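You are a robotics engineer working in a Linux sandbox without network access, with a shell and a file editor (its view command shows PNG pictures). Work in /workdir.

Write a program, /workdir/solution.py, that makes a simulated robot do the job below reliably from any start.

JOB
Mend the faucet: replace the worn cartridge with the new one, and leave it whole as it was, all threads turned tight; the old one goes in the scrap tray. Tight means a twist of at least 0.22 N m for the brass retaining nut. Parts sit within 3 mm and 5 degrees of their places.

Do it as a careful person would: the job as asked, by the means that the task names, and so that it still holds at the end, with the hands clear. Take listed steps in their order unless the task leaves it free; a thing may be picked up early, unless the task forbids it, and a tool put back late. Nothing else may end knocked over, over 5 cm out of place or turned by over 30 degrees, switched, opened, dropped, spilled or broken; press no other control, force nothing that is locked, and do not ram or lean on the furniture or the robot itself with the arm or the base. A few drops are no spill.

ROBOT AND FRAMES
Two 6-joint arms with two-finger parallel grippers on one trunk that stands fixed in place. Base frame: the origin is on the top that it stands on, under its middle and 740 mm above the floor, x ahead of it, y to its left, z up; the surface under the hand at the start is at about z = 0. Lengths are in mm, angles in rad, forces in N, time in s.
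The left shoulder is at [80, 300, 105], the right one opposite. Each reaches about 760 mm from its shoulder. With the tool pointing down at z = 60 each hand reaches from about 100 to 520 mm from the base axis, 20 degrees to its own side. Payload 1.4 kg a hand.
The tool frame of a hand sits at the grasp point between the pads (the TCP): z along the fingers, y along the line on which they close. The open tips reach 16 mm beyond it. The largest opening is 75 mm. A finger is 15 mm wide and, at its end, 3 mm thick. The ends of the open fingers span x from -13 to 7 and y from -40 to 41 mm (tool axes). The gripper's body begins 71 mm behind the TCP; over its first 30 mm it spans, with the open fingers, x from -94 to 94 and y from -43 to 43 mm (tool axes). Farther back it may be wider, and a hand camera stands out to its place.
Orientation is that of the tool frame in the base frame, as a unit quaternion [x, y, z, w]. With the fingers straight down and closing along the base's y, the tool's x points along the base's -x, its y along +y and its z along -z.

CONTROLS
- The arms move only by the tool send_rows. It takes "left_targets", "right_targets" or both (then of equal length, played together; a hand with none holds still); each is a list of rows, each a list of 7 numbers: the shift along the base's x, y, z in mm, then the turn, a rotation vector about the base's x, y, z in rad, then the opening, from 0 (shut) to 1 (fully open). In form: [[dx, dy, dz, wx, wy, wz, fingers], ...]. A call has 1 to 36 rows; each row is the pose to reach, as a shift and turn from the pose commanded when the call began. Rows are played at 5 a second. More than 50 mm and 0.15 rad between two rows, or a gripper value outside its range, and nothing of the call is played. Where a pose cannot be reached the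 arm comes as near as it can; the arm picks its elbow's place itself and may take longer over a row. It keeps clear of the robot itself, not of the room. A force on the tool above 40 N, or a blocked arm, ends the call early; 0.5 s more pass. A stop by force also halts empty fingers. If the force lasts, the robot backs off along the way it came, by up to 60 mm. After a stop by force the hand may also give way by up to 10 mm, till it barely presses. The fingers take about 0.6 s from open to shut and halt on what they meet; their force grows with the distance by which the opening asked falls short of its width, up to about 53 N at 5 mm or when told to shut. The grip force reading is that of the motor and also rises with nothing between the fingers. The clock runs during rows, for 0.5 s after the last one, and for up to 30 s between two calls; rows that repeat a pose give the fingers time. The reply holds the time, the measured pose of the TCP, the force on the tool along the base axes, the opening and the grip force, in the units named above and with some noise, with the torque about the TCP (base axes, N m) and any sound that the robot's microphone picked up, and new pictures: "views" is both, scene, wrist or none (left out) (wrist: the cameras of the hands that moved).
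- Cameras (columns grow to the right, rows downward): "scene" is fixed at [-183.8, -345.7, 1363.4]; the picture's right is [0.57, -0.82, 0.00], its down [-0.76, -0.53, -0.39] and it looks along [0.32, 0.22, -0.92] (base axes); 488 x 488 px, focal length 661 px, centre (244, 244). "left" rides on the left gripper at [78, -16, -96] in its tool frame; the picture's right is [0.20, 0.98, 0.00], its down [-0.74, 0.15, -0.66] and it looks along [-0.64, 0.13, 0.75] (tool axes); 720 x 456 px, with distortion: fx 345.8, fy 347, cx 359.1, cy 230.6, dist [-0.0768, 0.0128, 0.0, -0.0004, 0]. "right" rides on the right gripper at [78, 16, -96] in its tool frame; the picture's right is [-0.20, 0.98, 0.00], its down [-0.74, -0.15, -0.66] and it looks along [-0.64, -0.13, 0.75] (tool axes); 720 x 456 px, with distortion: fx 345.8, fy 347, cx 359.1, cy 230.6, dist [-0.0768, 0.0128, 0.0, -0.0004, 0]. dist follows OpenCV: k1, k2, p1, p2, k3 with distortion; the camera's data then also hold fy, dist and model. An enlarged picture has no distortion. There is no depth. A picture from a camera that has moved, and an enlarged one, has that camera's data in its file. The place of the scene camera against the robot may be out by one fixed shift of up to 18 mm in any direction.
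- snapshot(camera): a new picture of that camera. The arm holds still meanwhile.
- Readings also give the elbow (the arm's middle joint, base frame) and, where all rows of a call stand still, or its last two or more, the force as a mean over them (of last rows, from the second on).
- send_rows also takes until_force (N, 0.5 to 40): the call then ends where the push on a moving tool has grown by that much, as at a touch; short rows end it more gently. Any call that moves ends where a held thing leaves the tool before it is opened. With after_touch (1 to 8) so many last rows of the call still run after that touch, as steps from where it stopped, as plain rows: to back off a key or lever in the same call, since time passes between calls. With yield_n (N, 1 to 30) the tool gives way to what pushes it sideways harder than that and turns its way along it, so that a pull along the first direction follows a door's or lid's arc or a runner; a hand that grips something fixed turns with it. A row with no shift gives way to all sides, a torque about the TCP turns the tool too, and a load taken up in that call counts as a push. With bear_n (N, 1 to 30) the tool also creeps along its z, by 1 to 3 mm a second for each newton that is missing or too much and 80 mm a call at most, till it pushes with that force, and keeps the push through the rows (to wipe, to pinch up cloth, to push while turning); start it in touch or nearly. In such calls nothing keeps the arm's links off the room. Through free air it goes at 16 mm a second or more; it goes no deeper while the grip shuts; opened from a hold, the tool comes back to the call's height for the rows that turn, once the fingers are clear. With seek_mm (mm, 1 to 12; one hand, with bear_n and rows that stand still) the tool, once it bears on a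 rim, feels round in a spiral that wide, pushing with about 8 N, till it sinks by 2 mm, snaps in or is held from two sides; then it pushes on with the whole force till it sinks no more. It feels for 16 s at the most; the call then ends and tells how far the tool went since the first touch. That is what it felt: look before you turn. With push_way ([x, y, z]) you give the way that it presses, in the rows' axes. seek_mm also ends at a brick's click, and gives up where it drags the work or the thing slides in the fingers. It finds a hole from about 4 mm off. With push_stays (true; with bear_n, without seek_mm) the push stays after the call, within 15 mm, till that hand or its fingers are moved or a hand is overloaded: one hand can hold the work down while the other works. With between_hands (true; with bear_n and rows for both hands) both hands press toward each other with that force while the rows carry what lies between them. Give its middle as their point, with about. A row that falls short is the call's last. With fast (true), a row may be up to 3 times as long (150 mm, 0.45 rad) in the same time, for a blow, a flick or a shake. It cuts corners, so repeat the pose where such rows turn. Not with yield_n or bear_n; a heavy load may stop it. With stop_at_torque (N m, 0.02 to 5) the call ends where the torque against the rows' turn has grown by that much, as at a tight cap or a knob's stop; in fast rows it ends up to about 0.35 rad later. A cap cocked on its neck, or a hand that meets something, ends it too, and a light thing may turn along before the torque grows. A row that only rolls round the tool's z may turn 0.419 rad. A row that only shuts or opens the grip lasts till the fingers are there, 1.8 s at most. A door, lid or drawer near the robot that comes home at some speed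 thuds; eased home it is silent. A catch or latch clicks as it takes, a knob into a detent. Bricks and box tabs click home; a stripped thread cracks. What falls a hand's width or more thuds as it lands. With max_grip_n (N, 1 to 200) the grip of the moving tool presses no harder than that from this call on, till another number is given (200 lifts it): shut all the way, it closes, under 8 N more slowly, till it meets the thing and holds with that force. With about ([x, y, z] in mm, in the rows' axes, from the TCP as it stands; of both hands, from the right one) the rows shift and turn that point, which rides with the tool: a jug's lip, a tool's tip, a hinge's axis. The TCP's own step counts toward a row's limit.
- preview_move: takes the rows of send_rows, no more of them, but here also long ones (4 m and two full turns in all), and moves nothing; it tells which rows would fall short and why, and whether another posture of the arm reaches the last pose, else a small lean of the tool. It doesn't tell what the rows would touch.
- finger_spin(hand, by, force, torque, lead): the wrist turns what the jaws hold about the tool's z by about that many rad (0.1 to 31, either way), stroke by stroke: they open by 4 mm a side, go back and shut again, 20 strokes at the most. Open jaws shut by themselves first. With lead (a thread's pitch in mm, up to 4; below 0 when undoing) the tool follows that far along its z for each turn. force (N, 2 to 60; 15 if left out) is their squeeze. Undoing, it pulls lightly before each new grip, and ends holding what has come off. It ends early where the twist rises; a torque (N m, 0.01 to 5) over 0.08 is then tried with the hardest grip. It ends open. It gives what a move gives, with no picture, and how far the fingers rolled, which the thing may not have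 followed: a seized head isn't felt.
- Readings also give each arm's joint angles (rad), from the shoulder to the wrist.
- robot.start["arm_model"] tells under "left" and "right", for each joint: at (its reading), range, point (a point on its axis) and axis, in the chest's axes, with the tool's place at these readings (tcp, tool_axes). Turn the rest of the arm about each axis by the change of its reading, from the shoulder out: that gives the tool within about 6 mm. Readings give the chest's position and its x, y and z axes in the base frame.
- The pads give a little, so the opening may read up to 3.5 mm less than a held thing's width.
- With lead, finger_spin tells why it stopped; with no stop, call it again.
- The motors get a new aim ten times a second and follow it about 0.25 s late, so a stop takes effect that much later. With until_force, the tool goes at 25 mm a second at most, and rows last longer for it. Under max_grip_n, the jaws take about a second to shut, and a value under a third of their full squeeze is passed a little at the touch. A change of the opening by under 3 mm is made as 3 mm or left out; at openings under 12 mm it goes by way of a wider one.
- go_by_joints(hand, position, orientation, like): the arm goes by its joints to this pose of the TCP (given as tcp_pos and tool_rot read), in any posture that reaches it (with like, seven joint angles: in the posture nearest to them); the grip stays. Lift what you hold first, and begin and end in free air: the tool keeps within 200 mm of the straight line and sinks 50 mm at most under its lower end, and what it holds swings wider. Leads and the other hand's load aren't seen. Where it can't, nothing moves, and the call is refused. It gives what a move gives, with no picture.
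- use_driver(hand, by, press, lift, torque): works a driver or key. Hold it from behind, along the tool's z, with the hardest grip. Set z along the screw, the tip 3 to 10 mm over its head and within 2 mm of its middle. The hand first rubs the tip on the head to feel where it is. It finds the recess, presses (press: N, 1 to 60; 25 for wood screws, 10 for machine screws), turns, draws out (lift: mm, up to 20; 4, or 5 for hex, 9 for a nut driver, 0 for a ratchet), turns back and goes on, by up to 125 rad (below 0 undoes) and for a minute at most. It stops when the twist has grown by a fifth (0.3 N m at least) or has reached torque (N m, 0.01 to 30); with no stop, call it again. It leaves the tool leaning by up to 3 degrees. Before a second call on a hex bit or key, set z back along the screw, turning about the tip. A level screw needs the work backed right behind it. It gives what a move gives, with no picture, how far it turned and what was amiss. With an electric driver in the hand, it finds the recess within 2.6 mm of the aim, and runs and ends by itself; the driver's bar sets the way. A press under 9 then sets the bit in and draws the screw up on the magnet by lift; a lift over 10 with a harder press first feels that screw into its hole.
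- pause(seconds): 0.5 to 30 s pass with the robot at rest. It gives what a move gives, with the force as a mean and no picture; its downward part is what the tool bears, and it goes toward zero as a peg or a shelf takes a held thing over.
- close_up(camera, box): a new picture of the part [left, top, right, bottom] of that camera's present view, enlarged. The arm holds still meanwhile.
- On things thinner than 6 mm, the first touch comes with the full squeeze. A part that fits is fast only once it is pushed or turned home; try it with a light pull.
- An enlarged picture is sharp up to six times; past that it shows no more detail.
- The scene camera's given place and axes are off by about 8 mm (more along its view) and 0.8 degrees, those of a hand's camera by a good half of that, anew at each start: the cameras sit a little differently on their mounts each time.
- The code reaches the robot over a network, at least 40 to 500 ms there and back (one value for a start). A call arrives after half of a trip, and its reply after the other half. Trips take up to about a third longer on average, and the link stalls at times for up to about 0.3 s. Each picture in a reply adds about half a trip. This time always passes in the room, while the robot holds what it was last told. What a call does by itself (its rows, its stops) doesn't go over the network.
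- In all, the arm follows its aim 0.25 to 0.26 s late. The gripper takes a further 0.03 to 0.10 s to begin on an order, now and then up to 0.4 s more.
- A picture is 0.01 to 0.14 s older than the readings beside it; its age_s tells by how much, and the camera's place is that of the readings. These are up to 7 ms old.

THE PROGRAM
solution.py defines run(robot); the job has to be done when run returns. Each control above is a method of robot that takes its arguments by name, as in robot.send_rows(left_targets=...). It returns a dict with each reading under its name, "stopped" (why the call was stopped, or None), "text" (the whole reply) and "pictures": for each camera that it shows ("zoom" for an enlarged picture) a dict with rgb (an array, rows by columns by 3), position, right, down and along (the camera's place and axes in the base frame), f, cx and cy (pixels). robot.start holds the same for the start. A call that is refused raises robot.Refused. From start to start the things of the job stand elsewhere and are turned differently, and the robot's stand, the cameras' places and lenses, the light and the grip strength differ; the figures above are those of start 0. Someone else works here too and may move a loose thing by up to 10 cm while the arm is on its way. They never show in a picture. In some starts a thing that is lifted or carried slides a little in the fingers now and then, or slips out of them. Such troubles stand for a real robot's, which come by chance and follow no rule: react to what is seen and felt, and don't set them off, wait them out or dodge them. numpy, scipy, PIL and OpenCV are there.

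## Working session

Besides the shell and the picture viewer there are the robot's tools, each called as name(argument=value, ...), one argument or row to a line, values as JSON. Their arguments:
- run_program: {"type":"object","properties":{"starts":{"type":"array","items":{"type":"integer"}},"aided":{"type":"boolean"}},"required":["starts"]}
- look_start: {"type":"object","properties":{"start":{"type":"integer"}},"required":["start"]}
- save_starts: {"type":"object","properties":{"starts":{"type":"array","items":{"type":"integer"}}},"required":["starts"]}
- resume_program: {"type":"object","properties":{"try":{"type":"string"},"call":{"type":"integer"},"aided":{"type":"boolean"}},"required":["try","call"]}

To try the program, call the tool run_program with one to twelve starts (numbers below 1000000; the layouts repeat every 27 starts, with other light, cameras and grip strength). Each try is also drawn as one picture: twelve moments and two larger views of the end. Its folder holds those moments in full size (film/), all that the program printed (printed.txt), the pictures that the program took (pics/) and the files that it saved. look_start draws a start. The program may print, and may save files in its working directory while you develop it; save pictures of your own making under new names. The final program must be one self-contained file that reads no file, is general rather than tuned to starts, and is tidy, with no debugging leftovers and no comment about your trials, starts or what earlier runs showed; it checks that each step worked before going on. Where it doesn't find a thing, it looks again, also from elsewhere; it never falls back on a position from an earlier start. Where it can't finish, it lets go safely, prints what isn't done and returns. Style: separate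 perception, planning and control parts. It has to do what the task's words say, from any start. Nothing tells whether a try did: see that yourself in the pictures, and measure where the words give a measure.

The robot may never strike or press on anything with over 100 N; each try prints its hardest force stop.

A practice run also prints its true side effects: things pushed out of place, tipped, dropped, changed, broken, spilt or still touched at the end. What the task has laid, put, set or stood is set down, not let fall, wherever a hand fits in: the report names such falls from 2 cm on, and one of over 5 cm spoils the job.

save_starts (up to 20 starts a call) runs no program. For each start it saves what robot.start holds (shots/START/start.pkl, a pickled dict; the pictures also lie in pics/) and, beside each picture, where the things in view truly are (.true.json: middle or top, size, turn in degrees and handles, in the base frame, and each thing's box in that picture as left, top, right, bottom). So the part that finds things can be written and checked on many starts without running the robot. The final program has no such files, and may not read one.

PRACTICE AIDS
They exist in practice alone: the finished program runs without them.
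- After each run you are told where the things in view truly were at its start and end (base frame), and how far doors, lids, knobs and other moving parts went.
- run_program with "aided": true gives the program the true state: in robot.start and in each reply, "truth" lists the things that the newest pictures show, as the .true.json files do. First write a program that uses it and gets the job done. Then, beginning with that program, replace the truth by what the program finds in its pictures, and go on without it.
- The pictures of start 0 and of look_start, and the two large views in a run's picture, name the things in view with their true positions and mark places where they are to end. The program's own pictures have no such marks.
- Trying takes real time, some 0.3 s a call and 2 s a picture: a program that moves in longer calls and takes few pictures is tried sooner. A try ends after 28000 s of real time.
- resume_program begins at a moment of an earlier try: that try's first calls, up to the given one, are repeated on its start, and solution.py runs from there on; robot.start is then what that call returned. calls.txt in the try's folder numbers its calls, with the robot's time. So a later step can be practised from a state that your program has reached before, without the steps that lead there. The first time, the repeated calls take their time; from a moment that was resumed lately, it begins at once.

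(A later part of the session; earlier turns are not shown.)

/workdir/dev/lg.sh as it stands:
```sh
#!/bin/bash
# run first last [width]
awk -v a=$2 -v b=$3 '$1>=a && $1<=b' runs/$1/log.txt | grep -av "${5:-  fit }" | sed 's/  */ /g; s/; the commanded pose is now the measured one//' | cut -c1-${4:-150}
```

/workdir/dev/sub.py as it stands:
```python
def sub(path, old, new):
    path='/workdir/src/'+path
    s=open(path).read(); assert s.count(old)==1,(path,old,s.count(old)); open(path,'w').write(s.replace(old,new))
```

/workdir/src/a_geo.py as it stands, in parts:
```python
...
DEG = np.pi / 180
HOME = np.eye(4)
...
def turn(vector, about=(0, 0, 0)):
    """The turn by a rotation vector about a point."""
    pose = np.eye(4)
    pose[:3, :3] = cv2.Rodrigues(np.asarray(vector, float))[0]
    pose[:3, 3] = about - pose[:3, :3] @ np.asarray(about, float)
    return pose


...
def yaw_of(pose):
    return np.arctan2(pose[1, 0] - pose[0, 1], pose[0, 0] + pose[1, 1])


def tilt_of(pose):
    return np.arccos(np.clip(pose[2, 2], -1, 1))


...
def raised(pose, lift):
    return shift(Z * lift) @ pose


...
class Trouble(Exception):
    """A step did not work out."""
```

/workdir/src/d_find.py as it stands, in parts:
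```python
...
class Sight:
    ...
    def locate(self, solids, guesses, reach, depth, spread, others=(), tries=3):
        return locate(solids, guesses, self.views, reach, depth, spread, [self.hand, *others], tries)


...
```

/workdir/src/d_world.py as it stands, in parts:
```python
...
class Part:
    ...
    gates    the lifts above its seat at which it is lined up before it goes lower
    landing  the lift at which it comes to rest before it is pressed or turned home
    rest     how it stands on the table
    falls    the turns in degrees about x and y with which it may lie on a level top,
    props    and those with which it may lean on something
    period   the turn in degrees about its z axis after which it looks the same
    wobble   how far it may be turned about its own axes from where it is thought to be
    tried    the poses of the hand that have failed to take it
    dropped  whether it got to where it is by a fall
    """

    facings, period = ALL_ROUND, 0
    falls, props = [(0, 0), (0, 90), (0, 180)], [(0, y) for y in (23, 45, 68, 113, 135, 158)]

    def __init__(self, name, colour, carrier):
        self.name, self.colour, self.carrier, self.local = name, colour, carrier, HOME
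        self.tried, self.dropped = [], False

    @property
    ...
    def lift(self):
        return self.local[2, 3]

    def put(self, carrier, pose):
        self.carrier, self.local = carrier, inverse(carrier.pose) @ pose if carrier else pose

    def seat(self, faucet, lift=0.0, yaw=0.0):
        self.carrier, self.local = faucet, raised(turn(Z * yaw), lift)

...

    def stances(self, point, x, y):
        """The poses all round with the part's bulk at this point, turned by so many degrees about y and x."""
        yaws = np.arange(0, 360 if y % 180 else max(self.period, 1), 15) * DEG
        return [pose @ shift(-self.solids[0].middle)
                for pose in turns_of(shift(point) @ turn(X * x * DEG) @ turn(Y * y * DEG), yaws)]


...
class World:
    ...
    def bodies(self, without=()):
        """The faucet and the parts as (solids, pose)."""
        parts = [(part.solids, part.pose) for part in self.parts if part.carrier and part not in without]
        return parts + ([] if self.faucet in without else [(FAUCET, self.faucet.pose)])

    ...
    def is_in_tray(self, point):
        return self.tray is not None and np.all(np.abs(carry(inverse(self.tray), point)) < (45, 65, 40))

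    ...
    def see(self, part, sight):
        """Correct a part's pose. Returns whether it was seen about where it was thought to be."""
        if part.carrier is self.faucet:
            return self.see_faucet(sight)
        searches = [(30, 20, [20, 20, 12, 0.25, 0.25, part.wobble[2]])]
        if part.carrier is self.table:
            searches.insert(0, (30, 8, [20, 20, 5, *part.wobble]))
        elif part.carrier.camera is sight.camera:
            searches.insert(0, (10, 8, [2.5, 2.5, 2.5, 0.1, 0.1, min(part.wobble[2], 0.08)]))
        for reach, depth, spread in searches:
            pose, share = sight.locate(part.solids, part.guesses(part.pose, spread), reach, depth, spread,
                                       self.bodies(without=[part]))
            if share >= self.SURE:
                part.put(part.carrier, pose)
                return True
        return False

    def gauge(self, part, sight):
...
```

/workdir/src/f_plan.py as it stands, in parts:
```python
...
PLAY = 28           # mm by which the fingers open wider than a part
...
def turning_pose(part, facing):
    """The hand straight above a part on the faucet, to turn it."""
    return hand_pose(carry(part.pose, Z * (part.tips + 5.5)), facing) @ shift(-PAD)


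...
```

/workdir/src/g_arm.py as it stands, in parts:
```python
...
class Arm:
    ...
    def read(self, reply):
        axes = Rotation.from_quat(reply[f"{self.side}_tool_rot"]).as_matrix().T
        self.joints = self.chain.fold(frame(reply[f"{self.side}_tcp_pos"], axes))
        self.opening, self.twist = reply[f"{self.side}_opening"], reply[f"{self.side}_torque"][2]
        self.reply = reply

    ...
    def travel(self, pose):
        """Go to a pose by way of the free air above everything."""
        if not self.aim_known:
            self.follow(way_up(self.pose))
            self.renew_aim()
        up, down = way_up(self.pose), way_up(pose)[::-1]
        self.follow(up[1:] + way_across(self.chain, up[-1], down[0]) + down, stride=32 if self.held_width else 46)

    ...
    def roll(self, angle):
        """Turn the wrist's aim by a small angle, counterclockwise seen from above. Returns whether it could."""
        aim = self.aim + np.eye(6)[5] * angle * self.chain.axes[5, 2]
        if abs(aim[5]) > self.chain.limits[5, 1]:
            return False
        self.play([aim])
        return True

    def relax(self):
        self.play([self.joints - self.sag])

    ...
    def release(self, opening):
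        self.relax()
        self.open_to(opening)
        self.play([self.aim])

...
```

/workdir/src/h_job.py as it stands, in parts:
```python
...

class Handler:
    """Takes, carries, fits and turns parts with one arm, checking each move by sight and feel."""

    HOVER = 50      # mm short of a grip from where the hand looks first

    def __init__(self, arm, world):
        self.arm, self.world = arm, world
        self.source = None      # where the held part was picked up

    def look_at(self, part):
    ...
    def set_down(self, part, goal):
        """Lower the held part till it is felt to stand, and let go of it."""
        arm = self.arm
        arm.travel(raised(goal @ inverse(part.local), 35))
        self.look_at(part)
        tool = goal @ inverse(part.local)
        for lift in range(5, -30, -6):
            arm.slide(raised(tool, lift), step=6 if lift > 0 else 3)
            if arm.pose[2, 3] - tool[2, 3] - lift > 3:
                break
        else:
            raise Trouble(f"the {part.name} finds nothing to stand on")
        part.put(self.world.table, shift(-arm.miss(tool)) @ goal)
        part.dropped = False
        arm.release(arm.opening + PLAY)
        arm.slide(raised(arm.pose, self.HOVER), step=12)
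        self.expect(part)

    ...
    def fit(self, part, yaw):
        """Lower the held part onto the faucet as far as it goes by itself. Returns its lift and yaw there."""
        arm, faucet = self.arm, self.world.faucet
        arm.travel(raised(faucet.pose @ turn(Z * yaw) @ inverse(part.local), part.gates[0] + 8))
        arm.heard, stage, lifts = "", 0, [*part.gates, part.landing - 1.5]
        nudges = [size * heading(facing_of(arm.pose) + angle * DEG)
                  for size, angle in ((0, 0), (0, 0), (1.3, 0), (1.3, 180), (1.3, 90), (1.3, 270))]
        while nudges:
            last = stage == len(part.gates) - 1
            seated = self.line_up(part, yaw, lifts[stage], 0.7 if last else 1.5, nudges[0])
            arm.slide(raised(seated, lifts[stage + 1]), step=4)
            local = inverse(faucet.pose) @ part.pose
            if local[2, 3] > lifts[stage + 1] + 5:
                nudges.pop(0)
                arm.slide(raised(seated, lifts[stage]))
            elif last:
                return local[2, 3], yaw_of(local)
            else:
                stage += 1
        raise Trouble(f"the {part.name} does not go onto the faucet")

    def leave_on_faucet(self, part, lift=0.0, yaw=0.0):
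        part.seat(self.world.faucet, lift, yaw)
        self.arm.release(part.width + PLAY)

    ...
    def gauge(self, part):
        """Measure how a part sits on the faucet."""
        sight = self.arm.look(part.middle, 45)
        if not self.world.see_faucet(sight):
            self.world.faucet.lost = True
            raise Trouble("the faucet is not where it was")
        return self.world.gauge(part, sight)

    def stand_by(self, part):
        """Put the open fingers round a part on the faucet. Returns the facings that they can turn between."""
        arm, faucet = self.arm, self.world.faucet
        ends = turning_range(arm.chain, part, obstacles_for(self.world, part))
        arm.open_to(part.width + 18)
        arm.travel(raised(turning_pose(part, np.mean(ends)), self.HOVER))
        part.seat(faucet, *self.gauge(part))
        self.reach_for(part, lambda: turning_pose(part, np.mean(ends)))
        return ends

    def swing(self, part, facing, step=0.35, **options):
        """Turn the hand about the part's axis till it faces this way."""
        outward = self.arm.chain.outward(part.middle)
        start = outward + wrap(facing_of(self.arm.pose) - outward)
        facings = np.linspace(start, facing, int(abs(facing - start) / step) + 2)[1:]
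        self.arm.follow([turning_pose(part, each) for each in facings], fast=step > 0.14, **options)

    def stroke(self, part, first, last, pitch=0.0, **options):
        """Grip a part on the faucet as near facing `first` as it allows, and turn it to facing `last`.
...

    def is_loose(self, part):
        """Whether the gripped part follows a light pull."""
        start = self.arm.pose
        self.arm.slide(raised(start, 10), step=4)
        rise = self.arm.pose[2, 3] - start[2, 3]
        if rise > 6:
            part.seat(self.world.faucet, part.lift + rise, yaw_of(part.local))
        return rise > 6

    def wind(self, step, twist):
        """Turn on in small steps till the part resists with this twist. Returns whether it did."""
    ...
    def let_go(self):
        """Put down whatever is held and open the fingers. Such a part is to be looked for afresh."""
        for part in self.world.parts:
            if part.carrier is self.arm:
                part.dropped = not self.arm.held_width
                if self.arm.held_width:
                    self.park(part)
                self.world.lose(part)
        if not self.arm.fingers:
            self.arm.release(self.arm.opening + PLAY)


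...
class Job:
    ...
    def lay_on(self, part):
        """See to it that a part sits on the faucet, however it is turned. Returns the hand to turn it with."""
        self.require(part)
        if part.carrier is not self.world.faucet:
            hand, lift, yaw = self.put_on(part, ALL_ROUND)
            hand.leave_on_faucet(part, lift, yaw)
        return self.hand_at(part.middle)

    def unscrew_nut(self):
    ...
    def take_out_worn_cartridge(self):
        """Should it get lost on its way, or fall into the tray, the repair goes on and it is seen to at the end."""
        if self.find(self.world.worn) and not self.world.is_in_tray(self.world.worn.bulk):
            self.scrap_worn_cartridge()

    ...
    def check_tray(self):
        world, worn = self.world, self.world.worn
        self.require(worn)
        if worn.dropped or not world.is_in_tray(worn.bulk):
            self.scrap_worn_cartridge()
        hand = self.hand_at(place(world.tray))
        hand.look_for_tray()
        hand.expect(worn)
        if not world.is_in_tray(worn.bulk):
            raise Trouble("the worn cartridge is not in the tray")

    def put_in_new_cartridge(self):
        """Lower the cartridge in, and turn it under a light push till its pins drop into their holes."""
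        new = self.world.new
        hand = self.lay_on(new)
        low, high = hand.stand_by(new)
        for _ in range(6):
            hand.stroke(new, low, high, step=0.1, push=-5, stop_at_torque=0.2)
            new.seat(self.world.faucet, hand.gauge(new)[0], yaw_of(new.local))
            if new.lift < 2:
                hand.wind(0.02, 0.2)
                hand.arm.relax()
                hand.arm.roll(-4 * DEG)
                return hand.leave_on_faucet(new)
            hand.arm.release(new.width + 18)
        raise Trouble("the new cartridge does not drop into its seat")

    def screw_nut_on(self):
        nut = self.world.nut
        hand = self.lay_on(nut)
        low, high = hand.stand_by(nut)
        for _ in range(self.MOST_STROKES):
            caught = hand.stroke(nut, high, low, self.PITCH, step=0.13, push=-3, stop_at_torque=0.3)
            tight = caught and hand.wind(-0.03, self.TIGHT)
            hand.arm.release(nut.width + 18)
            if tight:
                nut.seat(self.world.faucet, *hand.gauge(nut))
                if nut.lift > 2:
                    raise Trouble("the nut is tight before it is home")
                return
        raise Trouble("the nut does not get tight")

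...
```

View /workdir/v.png

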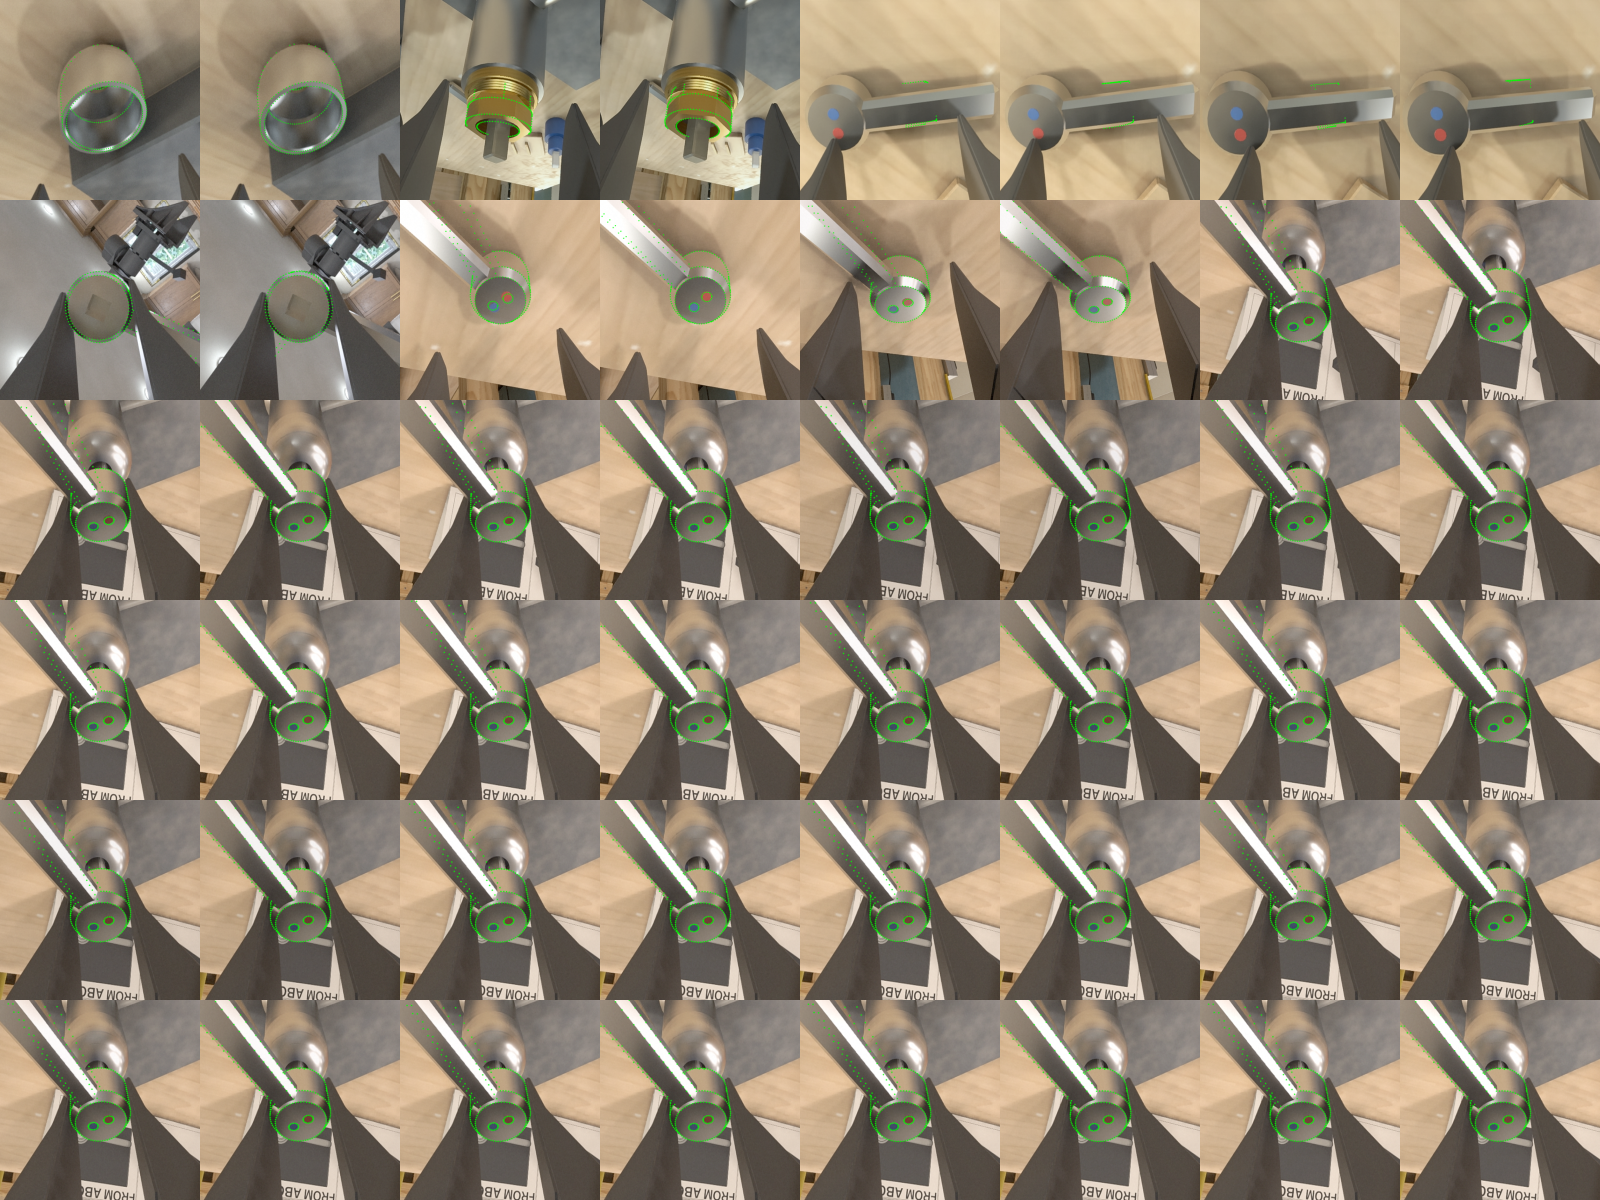

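```bash
cd /workdir && bash dev/lg.sh 032_start43 305 345 170 "  fit \|settle" | head -40; grep -a "set_down\|Trouble\|TESTDROP" runs/032_start43/log.txt | head -20
```

```text
305 t=528 see nut True [295.1 -336.9 -13.5] tilt 108 
305 t=528 pick right nut lean 120 at [295 -337 -14] tilt 108
306 t=533 travel right [304 -330 49] [1.8 1.7 -1.4 0.6 -0.0 0.6]
308 t=533 see nut True [298.3 -342.4 -13.6] tilt 108 
311 t=536 see nut True [302.7 -343.4 -13.7] tilt 109 
315 t=550 Trouble: the fingers do not get to the nut.
315 t=550 pick right nut lean 120 at [303 -343 -14] tilt 109
316 t=555 travel right [311 -336 49] [0.6 -1.3 -2.6 0.6 -0.2 0.4]
318 t=555 see nut True [292.6 -340.0 -9.6] tilt 109 
321 t=558 see nut True [291.9 -338.9 -12.9] tilt 110 
325 t=572 Trouble: the fingers do not get to the nut.
325 t=572 pick right nut lean 120 at [292 -339 -13] tilt 110
326 t=577 travel right [298 -330 50] [-5.1 -0.4 -4.4 0.4 0.7 0.3]
328 t=577 see nut True [292.6 -340.7 -15.7] tilt 111 
328 t=577 pick right nut lean 120 at [293 -341 -16] tilt 111
329 t=582 travel right [301 -334 48] [-1.2 -0.8 -3.3 0.8 0.3 0.3]
331 t=582 see nut True [288.0 -333.9 -14.9] tilt 112 
331 t=582 pick right nut lean 120 at [288 -334 -15] tilt 112
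332 t=588 travel right [295 -327 49] [-2.0 0.9 -4.0 0.4 0.5 0.1]
334 t=588 see nut True [291.6 -339.2 -16.8] tilt 112 
334 t=588 pick right nut lean 120 at [292 -339 -17] tilt 112
335 t=593 travel right [299 -332 47] [-3.0 -1.0 -5.2 0.4 0.8 0.4]
337 t=593 see nut True [291.7 -341.7 -12.5] tilt 113 
340 t=596 see nut True [284.3 -336.1 0.8] tilt 108 
344 t=611 Trouble: the fingers do not get to the nut.
344 t=611 Stopped: the fingers do not get to the nut. Not done: screw the nut on tight, put the dome on, put the lever on, see the worn cartridge in the tray.
345 t=615 travel right [271 -415 215] [2.7 1.7 -4.3 0.6 0.6 0.8]
63 t=104   set_down lever [302 -354 15]
83 t=138   set_down dome [260 -448 14]
148 t=263   set_down nut [352 -432 5]
171 t=306   set_down worn cartridge [312 360 35]
255 t=431   TESTDROP nut toss [380 -235 212]
257 t=434 Trouble: a part was let slip.
271 t=459 Trouble: the fingers missed the nut.
283 t=484 Trouble: the fingers do not get to the nut.
296 t=512 Trouble: the fingers do not get to the nut.
315 t=550 Trouble: the fingers do not get to the nut.
325 t=572 Trouble: the fingers do not get to the nut.
344 t=611 Trouble: the fingers do not get to the nut.
```

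```bash
cd /workdir && cp -r src bak/src_033 && cat dev/sub.py && cat > /tmp/e.py <<'EOF'
exec(open('/workdir/dev/sub.py').read())
sub('d_world.py','''    dropped  whether it got to where it is by a fall
''','')
sub('d_world.py','''        self.tried, self.dropped = [], False
''','''        self.tried = []
''')
sub('d_world.py','''    def stances(self, point, x, y):''','''    def swivels(self):
        """The poses that the part takes when it is turned where it lies."""
        period = 360 if np.sin(tilt_of(self.pose)) > 0.1 else self.period
        return [turn(Z * yaw * DEG, self.bulk) @ self.pose for yaw in range(10, period, 10)]

    def stances(self, point, x, y):''')
sub('d_world.py','''        searches = [(30, 20, [20, 20, 12, 0.25, 0.25, part.wobble[2]])]
        if part.carrier is self.table:
            searches.insert(0, (30, 8, [20, 20, 5, *part.wobble]))
        elif part.carrier.camera is sight.camera:
            searches.insert(0, (10, 8, [2.5, 2.5, 2.5, 0.1, 0.1, min(part.wobble[2], 0.08)]))
        for reach, depth, spread in searches:
            pose, share = sight.locate(part.solids, part.guesses(part.pose, spread), reach, depth, spread,
                                       self.bodies(without=[part]))
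            if share >= self.SURE:
                part.put(part.carrier, pose)
                return True
        return False
''','''        fit, swivels, others = (HOME, 0.0), [], self.bodies(without=[part])
        if part.carrier is self.table:
            spread, swivels = [20, 20, 5, *part.wobble], part.swivels()
            fit = sight.locate(part.solids, part.guesses(part.pose, spread), 30, 8, spread, others)
        elif part.carrier.camera is sight.camera:
            spread = [2.5, 2.5, 2.5, 0.1, 0.1, min(part.wobble[2], 0.08)]
            fit = sight.locate(part.solids, part.guesses(part.pose, spread), 10, 8, spread, others)
        if fit[1] < self.CLEAR:
            spread = [20, 20, 12, 0.25, 0.25, part.wobble[2]]
            guesses = part.guesses(part.pose, spread) + swivels
            wider = sight.locate(part.solids, guesses, 30, 20, spread, others, tries=5)
            fit = wider if wider[1] > fit[1] + 0.04 else fit
        if fit[1] >= self.SURE:
            part.put(part.carrier, fit[0])
        return fit[1] >= self.SURE
''')
sub('h_job.py','''class Handler:
''','''class Jammed(Trouble):
    """A part does not go all the way onto the faucet."""


class Handler:
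''')
sub('h_job.py','''        part.dropped = False
''','')
sub('h_job.py','''                part.dropped = not self.arm.held_width
''','')
sub('h_job.py','''        raise Trouble(f"the {part.name} does not go onto the faucet")''','''        raise Jammed(f"the {part.name} does not go onto the faucet")''')
sub('h_job.py','''    def is_loose(self, part):''','''    def is_down(self, part, facings):
        """Whether a part is right down in its seat, as seen from several sides: from one, a lean can hide a lift."""
        for facing in facings:
            self.swing(part, facing)
            part.seat(self.world.faucet, self.gauge(part)[0], yaw_of(part.local))
            if part.lift > 2:
                return False
        return True

    def is_loose(self, part):''')
sub('h_job.py','''        """Should it get lost on its way, or fall into the tray, the repair goes on and it is seen to at the end."""''','''        """Should it get lost on its way, the repair goes on and it is seen to at the end."""''')
sub('h_job.py','''        if worn.dropped or not world.is_in_tray(worn.bulk):''','''        if not world.is_in_tray(worn.bulk):''')
sub('h_job.py','''        for _ in range(6):
            hand.stroke(new, low, high, step=0.1, push=-5, stop_at_torque=0.2)
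            new.seat(self.world.faucet, hand.gauge(new)[0], yaw_of(new.local))
            if new.lift < 2:
                hand.wind(0.02, 0.2)
                hand.arm.relax()
                hand.arm.roll(-4 * DEG)
                return hand.leave_on_faucet(new)
            hand.arm.release(new.width + 18)
        raise Trouble("the new cartridge does not drop into its seat")

    def screw_nut_on(self):
        nut = self.world.nut
        hand = self.lay_on(nut)
''','''        for _ in range(8):
            hand.stroke(new, low, high, step=0.1, push=-5, stop_at_torque=0.2)
            new.seat(self.world.faucet, hand.gauge(new)[0], yaw_of(new.local))
            locked = new.lift < 2 and hand.wind(0.02, 0.2)
            if locked:
                hand.arm.relax()
                hand.arm.roll(-4 * DEG)     # to the middle of its play, where the lever fits on its stem
            hand.arm.release(new.width + 18)
            if locked and hand.is_down(new, np.linspace(high, low, 3)):
                return new.seat(self.world.faucet)
        raise Trouble("the new cartridge does not drop into its seat")

    def screw_nut_on(self):
        """Should the nut jam, the next try begins with the cartridge under it."""
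        new = self.world.new
        if new.lift:
            self.unscrew_nut()
            self.put_in_new_cartridge()
        try:
            self.tighten(self.world.nut)
        except Jammed:
            new.seat(self.world.faucet, new.landing)
            raise

    def tighten(self, nut):
        hand = self.lay_on(nut)
''')
sub('h_job.py','''                    raise Trouble("the nut is tight before it is home")''','''                    raise Jammed("the nut is tight before it is home")''')
EOF
python3 /tmp/e.py; grep -n "dropped" src/*.py dev/dbg.py dev/mock*.py; cat src/f_plan.py
```

```text
def sub(path, old, new):
    path='/workdir/src/'+path
    s=open(path).read(); assert s.count(old)==1,(path,old,s.count(old)); open(path,'w').write(s.replace(old,new))


PAD = np.array([0.0, 0.0, 10.0])     # where the pads take hold, in the tool frame
HAND_BALLS = np.array([(x, side * y, z, radius) for side in (1, -1) for x, y, z, radius in [
    (82, 16, -104, 26), (0, 0, -110, 45), (0, 0, -180, 45), (0, 42, -54, 12), (-58, 42, -56, 12),
    (-45, 18, -88, 18), (-77, 18, -88, 18), (-92, 30, -73, 3), (92, 35, -84, 3)]])
FINGER_POINTS = [(x, y, z) for xs, y, z in [((-7, 7), 3, 15), ((-17, 7), 5, 2), ((-28, -10, 7), 8, -12),
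                                            ((-42, -17, 7), 15, -28), ((-56, -25, 7), 22, -45)] for x in xs]
TRAVEL_HEIGHT = 215
STATIONS = [(60, -1), *((azimuth, 1) for azimuth in range(60, -61, -20)), (-55, -1)]   # and which way each faces
WORK_DEPTH = 450    # farther ahead than this, the hand comes near what stands behind the work
SLACKS = 0, 9, 17   # mm by which the hand's generous balls are shrunk: as a rule, and where nothing else will do
PLAY = 28           # mm by which the fingers open wider than a part


class Grip:
    """A way to hold a part: the pads' pose in the part's frame, the width between them,
    and by how much that may turn out otherwise."""

    def __init__(self, pads, width, leeway=2.5):
        self.tool, self.width, self.leeway = pads @ shift(-PAD), width, leeway


def upright_grips(part, leans=(0, 4, 8, 12, 16, 20, 25, 30, 35, 40)):
    return [Grip(hand_pose(Z * (part.tips + 5 * np.cos(lean) + 7.5 * np.sin(lean)), facing, lean), part.width)
            for lean in np.multiply(leans, DEG) for facing in part.facings]


def tipping_grips(part):
    """Grips on a lying cartridge's neck that also suit it standing."""
    return [Grip(hand_pose(Z * 127.5, facing, -54 * DEG), part.width) for facing in ALL_ROUND]


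def waist_grips(part):
    """Grips from the side or from beneath, for a part that has fallen over."""
    height, width = part.waist
    return [Grip(hand_pose(Z * height, facing, sign * lean), width)
            for lean in np.arange(60, 151, 15) * DEG for sign in (1, -1) for facing in ALL_ROUND]


def rough_grips(part):
    """Grips from above on a part's waist, however it lies. They serve to shift it to a roomier place."""
    points, grips = np.vstack([solid.edges(1000 * X)[:, :3] for solid in part.solids]), []
    for facing, lean in itertools.product(ALL_ROUND, (0, 0.25, 0.5)):
        pads = inverse(part.pose) @ hand_pose(carry(part.pose, Z * part.waist[0]), facing, lean)
        x, y, _ = np.abs(carry(inverse(pads), points)).T
        if (width := 2 * y[x < 14].max()) < 56:
            grips.append(Grip(pads, width, width - 12))
    return grips


def obstacles_for(world, part=None):
    robot = [([POLE], HOME)] + [([PEDESTAL], shift(chain.base)) for chain in world.chains]
    tray = [] if world.tray is None else [(TRAY, world.tray)]
    return robot + tray + [([NOZZLE], world.faucet.pose)] + world.bodies(without=[part])


def clearance(tool, obstacles, slack=0):
    """The gap between the hand, without its fingertips, and the table or an obstacle."""
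    centres = carry(tool, HAND_BALLS[:, :3])
    gaps = [centres[:, 2]]
    for solids, pose in obstacles:
        local = carry(inverse(pose), centres)
        gaps += [solid.distance(local) for solid in solids]
    return (np.min(gaps, 0) - np.maximum(HAND_BALLS[:, 3] - slack, 0)).min()


def finger_clearance(tool, opening, obstacles):
    """The gap between the open fingers and an obstacle."""
    points = carry(tool, [(x, side * (opening / 2 + y), z) for side in (1, -1) for x, y, z in FINGER_POINTS])
    return min(solid.distance(carry(inverse(pose), points)).min() for solids, pose in obstacles for solid in solids)


def is_roomy(tool, obstacles):
    """Whether the wide open hand is well clear of everything, and can swing round beside the robot's post."""
    return (np.hypot(*place(tool)[:2]) > 190 and clearance(tool, obstacles) > 25
            and finger_clearance(tool, 75, obstacles) > 25)


def overreach(tool):
    """How far the hand stands out beyond the depth of the work."""
    return max(np.max(carry(tool, HAND_BALLS[:, :3])[:, 0] + HAND_BALLS[:, 3]) - WORK_DEPTH, 0)


def strain(chain, tool, obstacles, slack=0):
    """How awkward it is to go straight up from this pose; infinite where it cannot be done."""
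    tools, lean = [tool, raised(tool, 30)], np.arccos(np.clip(-tool[2, 2], -1, 1))
    if lean > 1 or abs(tool[2, 1]) > 0.2 or (margin := min(map(chain.margin, tools))) < 0.06:
        return np.inf
    if (gap := min(clearance(each, obstacles, slack) for each in tools)) < 5:
        return np.inf
    return (0.5 * lean + 0.1 * abs(chain.joints_for(tool)[5]) + 2 * max(0.12 - margin, 0)
            + 0.01 * max(25 - gap, 0) + 0.01 * overreach(tool))


def finger_room(part, grip, obstacles):
    """How wide the fingers open to take a part, and the gap that this leaves them to it and to its neighbours."""
    ways = []
    for play in (PLAY, 18, 11):
        opening = min(grip.width + play, 75)
        ways.append((opening, min(finger_clearance(part.pose @ grip.tool, opening, obstacles), play / 2 - 2)))
        if ways[-1][1] > 5 or isinstance(part.carrier, Faucet):
            break
    return best_of(ways)


def taking_strain(world, chain, part, grip, slack):
    """The strain of taking a part where it is, where the open fingers need room too."""
    tool, obstacles = part.pose @ grip.tool, obstacles_for(world, part)
    cost = strain(chain, tool, obstacles, slack)
    if part.carrier is world.table and np.isfinite(cost):
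        cost += 0.08 * max(6 - finger_room(part, grip, obstacles)[1], 0)
    return cost


def free_places(world, chain, part, rest):
    """Poses of the part on bare table near the arm; the roomy ones, and those handy for its next use, first."""
    x, y = GRID[..., 0], np.abs(GRID[..., 1])
    free = ~world.table.taken & (x < WORK_DEPTH)
    for other in world.parts:
        if other.carrier is world.table and other is not part:
            for solid in other.solids:
                free &= np.linalg.norm((GRID - carry(other.pose, solid.middle))[..., :2], axis=2) > 36
    room = CELL * cv2.distanceTransform(np.pad(free, 1).astype(np.uint8), cv2.DIST_L2, 5)[1:-1, 1:-1]
    _, patches = cv2.connectedComponents((room > 12).astype(np.uint8))
    ahead = (np.abs(GRID - chain.base - 220 * X) < (100, 130, 1)).all(-1)
    out = np.linalg.norm(GRID - chain.base, axis=2)
    usable = np.isin(patches, patches[ahead & (room > 12)]) & (room > 30) & (out > 170) & (out < 390)
    usable &= np.hypot(x, y) > 210
    use = place(world.tray if part is world.worn else world.faucet.pose)
    user = min((each.base for each in world.chains), key=lambda base: np.linalg.norm(base - use))
    score = np.minimum(room, 60) - 0.15 * np.abs(np.linalg.norm(GRID - user, axis=2) - 250)
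    score -= 0.1 * np.maximum(y - 420, 0) + 0.2 * np.maximum(np.abs(x - 260) - 70, 0)
    score[~usable] = -np.inf
    poses = []
    while len(poses) < 100 and np.isfinite(score.max()):
        spot = GRID[np.unravel_index(score.argmax(), score.shape)]
        score[np.linalg.norm(GRID - spot, axis=2) < 40] = -np.inf
        for pose in turns_of(shift(spot), ALL_ROUND):
            cells = (carry(pose @ rest, [solid.middle for solid in part.solids]) - GRID[0, 0])[:, :2] / CELL
            if sample(room, cells[None]).min() > 26:
                poses.append(pose @ rest)
    return poses


class Move:
    """An arm takes a part by a grip, to bring it to a goal or, without one, to the other hand."""

    def __init__(self, cost, chain, grip, goal=None):
        self.cost, self.chain, self.grip, self.goal = cost, chain, grip, goal


def takes_of(world, part, grips, slack):
    """The ways for either arm to take a part by one of the grips, the easiest first.
    A grip like one that has failed comes late, and is left out once it has failed twice."""
    takes = []
    for grip in grips:
        failures = sum(are_alike(part.pose @ grip.tool, tool) for tool in part.tried)
        if failures < 2:
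            takes += [Move(taking_strain(world, chain, part, grip, slack) + failures, chain, grip)
                      for chain in world.chains]
    return sorted((take for take in takes if np.isfinite(take.cost)), key=lambda take: take.cost)


def easiest_move(world, part, takes, goals_of):
    """The easiest move from one of the takes to one of `goals_of(chain)`, or None."""
    obstacles, best, goals = obstacles_for(world, part), Move(np.inf, None, None), {}
    for take in takes:
        if take.cost >= best.cost:
            break
        if take.chain not in goals:
            goals[take.chain] = goals_of(take.chain)
        for rank, goal in enumerate(goals[take.chain]):
            cost = take.cost + strain(take.chain, goal @ take.grip.tool, obstacles) + 0.001 * rank
            if cost < best.cost:
                best = Move(cost, take.chain, take.grip, goal)
    return best if best.chain else None


def plan_move(world, part, goals):
    """The next move with a part: to one of the goals if that can be done, else to a better place or stance."""
    obstacles, upright = obstacles_for(world, part), upright_grips(part)

    def suits(chain, grip, pose):
        return np.isfinite(strain(chain, pose @ grip.tool, obstacles))

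    def standing(chain):
        places = free_places(world, chain, part, part.rest)
        onward = [(each, grip) for each in world.chains for grip in upright
                  if any(suits(each, grip, goal) for goal in goals)]
        return [pose for pose in places if not onward or any(suits(*way, pose) for way in onward)]

    def lying(chain):
        places = free_places(world, chain, part, shift(17 * Z) @ turn(Y * np.pi / 2) @ shift(-110 * Z))
        return [pose for pose in places if any(suits(chain, grip, pose) and chain.margin(pose @ grip.tool) > 0.25
                                               for grip in tipping_grips(part))]

    def as_it_is(chain):
        return free_places(world, chain, part, shift(22 * Z - part.bulk) @ part.pose)

    options = [(upright, lambda chain: goals), (upright, standing)] if tilt_of(part.pose) < 1.2 else []
    if isinstance(part, Cartridge):
        options += [(tipping_grips(part), standing), (waist_grips(part), lying)]
    for slack in SLACKS:
        for grips, goals_of in options:
            if move := easiest_move(world, part, takes_of(world, part, grips, slack), goals_of):
                return move
        takes = takes_of(world, part, waist_grips(part), slack)
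        takes.sort(key=lambda take: take.cost - 0.1 * min(taking_over(part, take.grip.tool)[0], 8))
        for take in takes[:12]:
            if plan_hand_over(world, part, take.grip.tool, take.chain):
                return take
        if slack and (move := easiest_move(world, part, takes_of(world, part, rough_grips(part), slack), as_it_is)):
            return move
    raise Trouble(f"the {part.name} is out of reach")


def taking_over(part, held):
    """The widest gap that a hand can keep from one that holds a part, and the grips from the top that keep it."""
    shut, opened = ([(fingers(part.waist[1] + play), held)] for play in (0, PLAY))

    def gap(grip):
        centres = [carry(tool, HAND_BALLS[:, :3]) for tool in (held, grip.tool)]
        bodies = np.linalg.norm(centres[0][:, None] - centres[1], axis=2) - HAND_BALLS[:, 3] - HAND_BALLS[:, 3:]
        return min(finger_clearance(grip.tool, grip.width + PLAY, shut),
                   finger_clearance(grip.tool, grip.width, shut + opened), bodies.min() / 5)

    grips = upright_grips(part, leans=[0])
    gaps = np.array([gap(grip) for grip in grips])
    return gaps.max(), list(itertools.compress(grips, gaps > min(gaps.max() - 1, 8)))


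def plan_hand_over(world, part, held, giver):
    """Where an arm whose tool is at `held` on a part holds it up, and the other arm's grip; or None."""
    taker = next(chain for chain in world.chains if chain is not giver)
    obstacles, grips, best, way = obstacles_for(world, part), taking_over(part, held)[1], 0.12, None

    def ease(chain, tool):
        margin = min(chain.margin(tool), chain.margin(tool @ shift(-90 * Z)))
        return min(margin, clearance(tool, obstacles) / 100) if margin > best else margin

    spots = itertools.product((240, 310), (-60, 0, 60), (280,))
    for spot, swing, slope, roll in itertools.product(spots, (60, 90, 120), (30, 60, 75, 90, 120), ALL_ROUND):
        pose = turn(Z * np.sign(taker.base[1]) * swing * DEG) @ turn(Y * slope * DEG) @ turn(Z * roll)
        pose = shift(spot) @ pose @ shift(-part.solids[0].middle)
        giving = ease(giver, pose @ held)
        for grip in grips if giving > best else ():
            if (both := min(giving, ease(taker, pose @ grip.tool))) > best:
                best, way = both, (pose, grip)
    return way


def turning_pose(part, facing):
    """The hand straight above a part on the faucet, to turn it."""
    return hand_pose(carry(part.pose, Z * (part.tips + 5.5)), facing) @ shift(-PAD)


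def turning_range(chain, part, obstacles):
    """The widest range of facings through which the hand can turn a part on the faucet."""
    facings = chain.outward(part.middle) + np.arange(-105, 106, 5) * DEG
    tight = [clearance(turning_pose(part, facing), obstacles) < 12 for facing in facings]
    blocked = [-1, *np.flatnonzero(tight), len(facings)]
    widest = np.argmax(np.diff(blocked))
    if blocked[widest + 1] - blocked[widest] < 15:
        raise Trouble(f"there is no room to turn the {part.name}")
    return facings[blocked[widest] + 1], facings[blocked[widest + 1] - 1]


def way_up(pose):
    """Poses from this one straight up into the free air above everything."""
    rise = max(TRAVEL_HEIGHT - pose[2, 3], 0)
    return [raised(pose, lift) for lift in np.linspace(0, rise, int(np.ceil(rise / 35)) + 1)]


def way_across(chain, *ends):
    """Poses to pass between two poses in the free air, so that the hand neither sinks nor meets the robot's post."""
    def way(*poses):
        joints = [chain.joints_for(chain.within_reach(pose)) for pose in poses]
        return [chain.pose_at(each) for each in np.linspace(*joints, 8)]

    outer, corners = np.sign(chain.base[1]), []
    if min(clearance(pose, [([POLE], HOME)]) for pose in way(*ends)) < 10:
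        corners = [turn(Z * max(-outer * chain.outward(place(end)) - 0.8, 0) * outer, chain.base) @ end for end in ends]
    low = [way_up(pose)[-1] for pose in way(*corners or ends)[1:-1] if pose[2, 3] < TRAVEL_HEIGHT - 6]
    return corners[:1] + low + corners[1:]


def viewpoints(world, chain, eye, point, stations):
    """Two poses from which a camera at `eye` on the hand sees a point from different sides.
    They are aimed at the point, or else taken from the stations."""
    obstacles, poses = obstacles_for(world), [station.tool for station in stations if station.shows(point)]
    tangent, hand = heading(chain.outward(point) - np.pi / 2), fingers(75)
    for facing, lean, out, rise in itertools.product(ALL_ROUND, (0, -0.2, -0.4), (0, 0.25, 0.5), (85, 130, 190)):
        pose = turn(tangent * out) @ hand_pose(0, facing, lean)
        back = carry(pose, eye)
        pose = shift(point + back * rise / back[2]) @ pose
        if 130 < pose[2, 3] < 250 and chain.margin(pose) > 0.05 and is_roomy(pose, obstacles):
            poses.append(pose)

    def cost(pose):
        around, back = point + 15 * np.array([X + Z, Y + Z, Z - X, Z - Y]), unit(carry(pose, eye) - point)
        askance = 1 - back @ unit(pose[:3, :3] @ eye)
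        return (hidden_by([*obstacles, (hand, pose)], around, carry(pose, eye)).mean() + 3 * abs(back[2] - 0.8)
                + 4 * askance + 0.01 * overreach(pose))

    if not poses:
        return []
    costs = np.array([cost(pose) for pose in poses])
    first = poses[costs.argmin()]
    apart = [min(np.linalg.norm(turn_between(carry(pose, eye) - point, carry(first, eye) - point)), 1)
             for pose in poses]
    return [first, poses[np.argmin(costs - 2 * np.array(apart))]]


def overview_pose(chain, azimuth, out, sense):
    """The hand high up with its camera looking down on the table beside it."""
    return hand_pose(chain.base + out * heading(azimuth) + 225 * Z, azimuth + sense * np.pi / 2, -25 * DEG)
```

```bash
cd /workdir && cat > /tmp/e.py <<'EOF'
exec(open('/workdir/dev/sub.py').read())
sub('h_job.py','''    def is_down(self, part, facings):
        """Whether a part is right down in its seat, as seen from several sides: from one, a lean can hide a lift."""
        for facing in facings:
            self.swing(part, facing)
            part.seat(self.world.faucet, self.gauge(part)[0], yaw_of(part.local))
            if part.lift > 2:
                return False
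        return True

''','')
sub('h_job.py','''    def stand_by(self, part):''','''    def check_seat(self, part, facings):
        """Measure from several sides that a part is right down: from one side alone, a lean can hide a lift."""
        lifts = []
        for facing in facings:
            self.arm.travel(raised(turning_pose(part, facing), self.HOVER / 2))
            lifts.append(self.gauge(part)[0])
        if np.mean(lifts) > 2:
            part.seat(self.world.faucet, part.landing)
            raise Trouble(f"the {part.name} is not down in its seat")
        part.seat(self.world.faucet)

    def stand_by(self, part):''')
sub('h_job.py','''        for _ in range(8):
            hand.stroke(new, low, high, step=0.1, push=-5, stop_at_torque=0.2)
            new.seat(self.world.faucet, hand.gauge(new)[0], yaw_of(new.local))
            locked = new.lift < 2 and hand.wind(0.02, 0.2)
            if locked:
                hand.arm.relax()
                hand.arm.roll(-4 * DEG)     # to the middle of its play, where the lever fits on its stem
            hand.arm.release(new.width + 18)
            if locked and hand.is_down(new, np.linspace(high, low, 3)):
                return new.seat(self.world.faucet)
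''','''        for _ in range(6):
            hand.stroke(new, low, high, step=0.1, push=-5, stop_at_torque=0.2)
            new.seat(self.world.faucet, hand.gauge(new)[0], yaw_of(new.local))
            if new.lift < 2 and hand.wind(0.02, 0.2):
                hand.arm.relax()
                hand.arm.roll(-4 * DEG)     # to the middle of its play, where the lever fits on its stem
                hand.arm.release(new.width + PLAY)
                return hand.check_seat(new, np.linspace(high, low, 3))
            hand.arm.release(new.width + 18)
''')
EOF
python3 /tmp/e.py; cat dev/mocks.sh dev/mockdbg.py; wc -l dev/mock.py; (time bash dev/mocks.sh 4 600 > /tmp/mock.out) 2>&1 | grep real; grep -c . /tmp/mock.out; grep -av "^Done" /tmp/mock.out | cut -c1-160 | tail -40
```

```text
cd /workdir;export OMP_NUM_THREADS=1 OPENBLAS_NUM_THREADS=1;(python3 dev/mock.py $1 $(seq 0 13) > /tmp/m1.txt 2>&1 &  python3 dev/mock.py $1 $(seq 14 26) > /tmp/m2.txt 2>&1; wait); cat /tmp/m1.txt /tmp/m2.txt | uniq | cut -c1-${2:-200}
import sys
exec(open('/workdir/dev/mock.py').read().split("_att=Job.attempt")[0])
os.makedirs('/tmp/md',exist_ok=True);G=[];M=Mock(3,0);_t=M.taken();M.taken=lambda:_t;os.chdir('/tmp/md')
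_sr=Mock.send_rows
def sr(s,**k):
    h=[x for x in k if 'targets' in x][0][:-8];held=s.held[h];r=_sr(s,**k)
    if held and not s.held[h] and s.tool(h)[2,3]>140 and not all(s.open[x]<60 for x in s.c) and np.linalg.norm(place(inverse(s.F)@s.P[held[0]]))>12 and not any(s.held.values()): s.land(held[0],place(s.tool(h)),40,True)
    return r
Mock.send_rows=sr
_sn=Mock.snapshot;Mock.snapshot=lambda s,camera:dict(_sn(s,camera),text='')
Mock.close_up=lambda s,camera,box:dict(pictures=dict(zoom=s.snapshot(camera)['pictures'][camera]),text='')
exec(open('/workdir/dev/dbg.py').read());CFG['share']=1
run(M)
164 dev/mock.py
real	3m8.747s
34
0 OK 12s t=963 12.6 468 30 rl12 (243,-466) <lever180@235,-460,0> rl150 ll0H (189,170) <lever90@166,193,0> ll105 rl0H (242,-466) <lever90@386,-379,0> rl90 ll0H (
1 OK 14s t=989 14.3 405 115 ll12 (219,490) ld4 (144,552) (232,288) lw4 (344,377) rn12 <new90@147,-31,0> rn54 (152,-152) ln12 <new90@125,-23,0> rn120 (383,-82) r
   put the new cartridge in : Trouble: the new cartridge is not to be seen on the faucet.
2 OK 13s t=962 3.1 411 119 rl12 (306,-331) rd8 (276,-428) (204,-492) lw8 <worn90@133,-23,0> lw54 (340,336) lw0 (267,437) rn8 <new90@260,-56,0> rn120 (368,-406) 
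3 OK 12s t=902 22.0 460 148 rn90 (247,-466) <new90@338,-410,0> rn90 (247,-466) rn54 (272,-432) rl12 (203,-502) rd4 (240,-240) (364,-460) lw20 (339,250) rn4 <nut
4 OK 14s t=984 4.8 446 38 rn54 (280,-420) rl12 (215,-490) <lever90@239,-458,0> rl120 ll0H (194,167) rd4 (216,-492) (344,-492) lw16 <worn90@315,-156,0> <worn@404
5 OK 14s t=936 -4.0 405 -2 rl12 (302,-350) rd8 (240,-140) (216,-232) lw12 (346,484) rn8 rn8 <nut@229,-206,0> rn8 <nut90@154,-14,0> ln90 rn0H (220,-232) <nut@229
6 OK 13s t=960 -3.0 407 14 rn90 (302,-231) <new90@352,-229,0> rn90 (301,-234) ln54 (224,352) rl16 (302,-230) <lever270@140,-152,0> ll90 rl0H (302,-230) <lever@3
7 OK 15s t=841 22.1 482 94 rn54 (204,-504) rl12 (281,-562) <lever180@271,-493,0> <lever@280,-463,0> rd4 (128,-564) (272,-576) lw30 <worn90@373,195,0> lw54 <worn
8 OK 14s t=936 9.1 404 31 ll12 (223,486) <lever270@368,231,0> ll90 rl0H (154,-146) ld4 <dome@172,130,0> (224,488) lw8 (316,354) rn12 ln8 <dome@164,105,0> ld35 <
9 OK 12s t=894 13.3 491 86 rn54 (240,-472) rl20 (164,-529) rd8 (256,-568) (320,-504) lw35 (262,251) <new@237,-468,0> rn8 rn8 <nut@362,-453,0> rn8 <nut180@228,-2
10 OK 15s t=957 6.9 455 113 rn90 (278,-425) rn54 (276,-424) rl12 (206,-490) rd4 (372,-424) (320,-500) <nut@335,-463,0> lw30 (340,228) <new@285,-416,0> rn4 rn4 <
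11 OK 14s t=894 12.5 446 112 rn90 (304,-358) <new90@416,-219,0> rn90 <new90@392,-226,0> rn54 (304,-356) rl12 (235,-474) rd8 (332,-448) (212,-208) lw16 (333,438)
12 OK 13s t=883 2.0 440 57 rl12 (306,-331) rd4 <dome@161,-79,0> (276,-428) <nut90@311,-102,0> rn105 ln0H (368,204) lw12 (277,324) rn8 ln12 ld30 <dome90@372,20,0
   take the dome off :    nut gripped off flats 0.2240516531860518
13 OK 13s t=920 10.9 435 76 rl16 (227,-506) rd4 <dome180@186,-251,0> rd150 ld0H (192,140) (340,-264) lw25 (372,187) <worn90@358,168,0> rn8 rn8 rd4 <dome180@212,
14 OK 11s t=878 21.4 406 193 rn54 (188,-120) <new90@222,-173,0> rn90 (274,-103) <new90@295,-87,0> ln90 (274,433) ln54 (272,432) rl16 (226,-109) ld8 (204,504) <d
15 OK 11s t=938 21.4 450 36 rn90 (270,-441) rn54 (268,-440) <new90@254,-476,0> rn90 (270,-438) rn54 (268,-440) <new90@275,-415,0> rn54 (268,-440) rl12 (188,-489
   put the new cartridge in : Trouble: the new cartridge is not to be seen on the faucet.
16 OK 14s t=964 4.2 451 145 rl12 (290,-390) rd4 (236,-476) (332,-480) lw8 <worn90@310,183,0> <worn@359,188,0> lw0 (314,350) rn8 <new90@129,-106,0> ln90 (260,232
17 OK 12s t=924 8.5 493 154 rl12 (282,-410) rd4 (220,-492) <nut@303,-156,0> lw16 (279,231) rn8 <new90@152,-140,0> rn120 (331,-494) <new90@159,-150,0> rn75 (372,
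18 OK 17s t=1166 5.3 411 38 rl16 (265,-98) <lever90@255,-150,0> rl120 ll0H (278,422) ld4 (208,500) <dome180@213,493,0> ld150 rd0H (300,-80) (208,500) lw4 (334,3
19 OK 15s t=915 5.7 404 36 ll12 (377,252) ld4 (320,460) <dome90@325,438,0> ld90 <dome90@351,-31,0> rd90 ld0H (320,460) (160,440) lw8 (278,374) rn12 <new90@189,-
20 OK 14s t=868 19.5 446 93 rn90 (230,-486) <new90@353,-268,0> rn54 (228,-484) rl12 (325,-184) rd4 (220,-388) (312,-500) <nut180@309,-496,0> rn150 <nut180@296,-
21 OK 18s t=987 11.0 410 101 rl16 (198,-69) <lever180@199,-75,0> ll150 rl0H (338,-210) ld8 (180,520) (312,288) lw8 <worn90@288,-59,0> <worn@337,-45,0> lw0 (275,
   put the new cartridge in : Trouble: the new cartridge is not to be seen on the faucet.
22 OK 17s t=933 -3.1 413 76 rl12 (290,-390) rd8 <dome180@286,-81,0> rd150 ld0H (328,188) <dome@307,209,0> (236,-476) lw12 (329,415) <new@338,-225,0> rn8 <new90@
23 OK 15s t=991 -11.1 439 36 rl16 (329,-234) rd4 (220,-492) <dome90@237,-489,0> rd90 ld0H (208,172) <nut180@135,37,0> ln150 rn0H (220,-492) lw12 <worn90@145,65,
   put the new cartridge in : Trouble: the new cartridge is not to be seen on the faucet.
24 OK 14s t=977 9.8 451 108 rl16 (214,-490) rd4 (268,-280) (360,-456) lw25 (298,219) rn8 <new90@201,-268,0> rn105 (297,-506) <new90@307,-370,0> rn54 (384,-204) 
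   put the new cartridge in : Trouble: the new cartridge is not to be seen on the faucet.
25 OK 13s t=965 -2.2 431 123 rl16 (302,-243) rd4 (216,-512) (368,-172) lw16 (386,213) rn8 <new90@127,-188,0> ln112 (228,196) rn54 <new90@239,173,0> ln105 <new90
   put the new cartridge in : Trouble: the new cartridge is not to be seen on the faucet.
26 OK 16s t=990 20.0 431 54 rl12 (282,-410) <lever270@251,-406,0> rl105 ll0H (191,114) rd4 (284,-412) (224,-488) <nut180@233,-472,0> rn150 ln0H (276,168) lw30 (
```

```bash
cd /workdir && grep -a "^1 \|^15 \|^21 " /tmp/mock.out | cut -c1-600; grep -n "def gauge\|def locate\|def mlocate" -A14 dev/mock.py | head -50
```

```text
1 OK 14s t=989 14.3 405 115 ll12 (219,490) ld4 (144,552) (232,288) lw4 (344,377) rn12 <new90@147,-31,0> rn54 (152,-152) ln12 <new90@125,-23,0> rn120 (383,-82) rn54 (152,-152) <new90@245,-156,0> rn54 (152,-152) ln12 <nut@241,304,0> ln4 ld4 ll12
15 OK 11s t=938 21.4 450 36 rn90 (270,-441) rn54 (268,-440) <new90@254,-476,0> rn90 (270,-438) rn54 (268,-440) <new90@275,-415,0> rn54 (268,-440) rl12 (188,-489) rd8 (360,-340) <dome90@356,-340,0> rd90 ld0H (380,160) (360,-340) lw12 (292,292) <new@249,-430,0> rn8 rn8 ld12 rl12
21 OK 18s t=987 11.0 410 101 rl16 (198,-69) <lever180@199,-75,0> ll150 rl0H (338,-210) ld8 (180,520) (312,288) lw8 <worn90@288,-59,0> <worn@337,-45,0> lw0 (275,415) rn12 ln8 <nut180@303,-48,0> rn150 ln0H (312,288) ln8 ld8 rl16
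```

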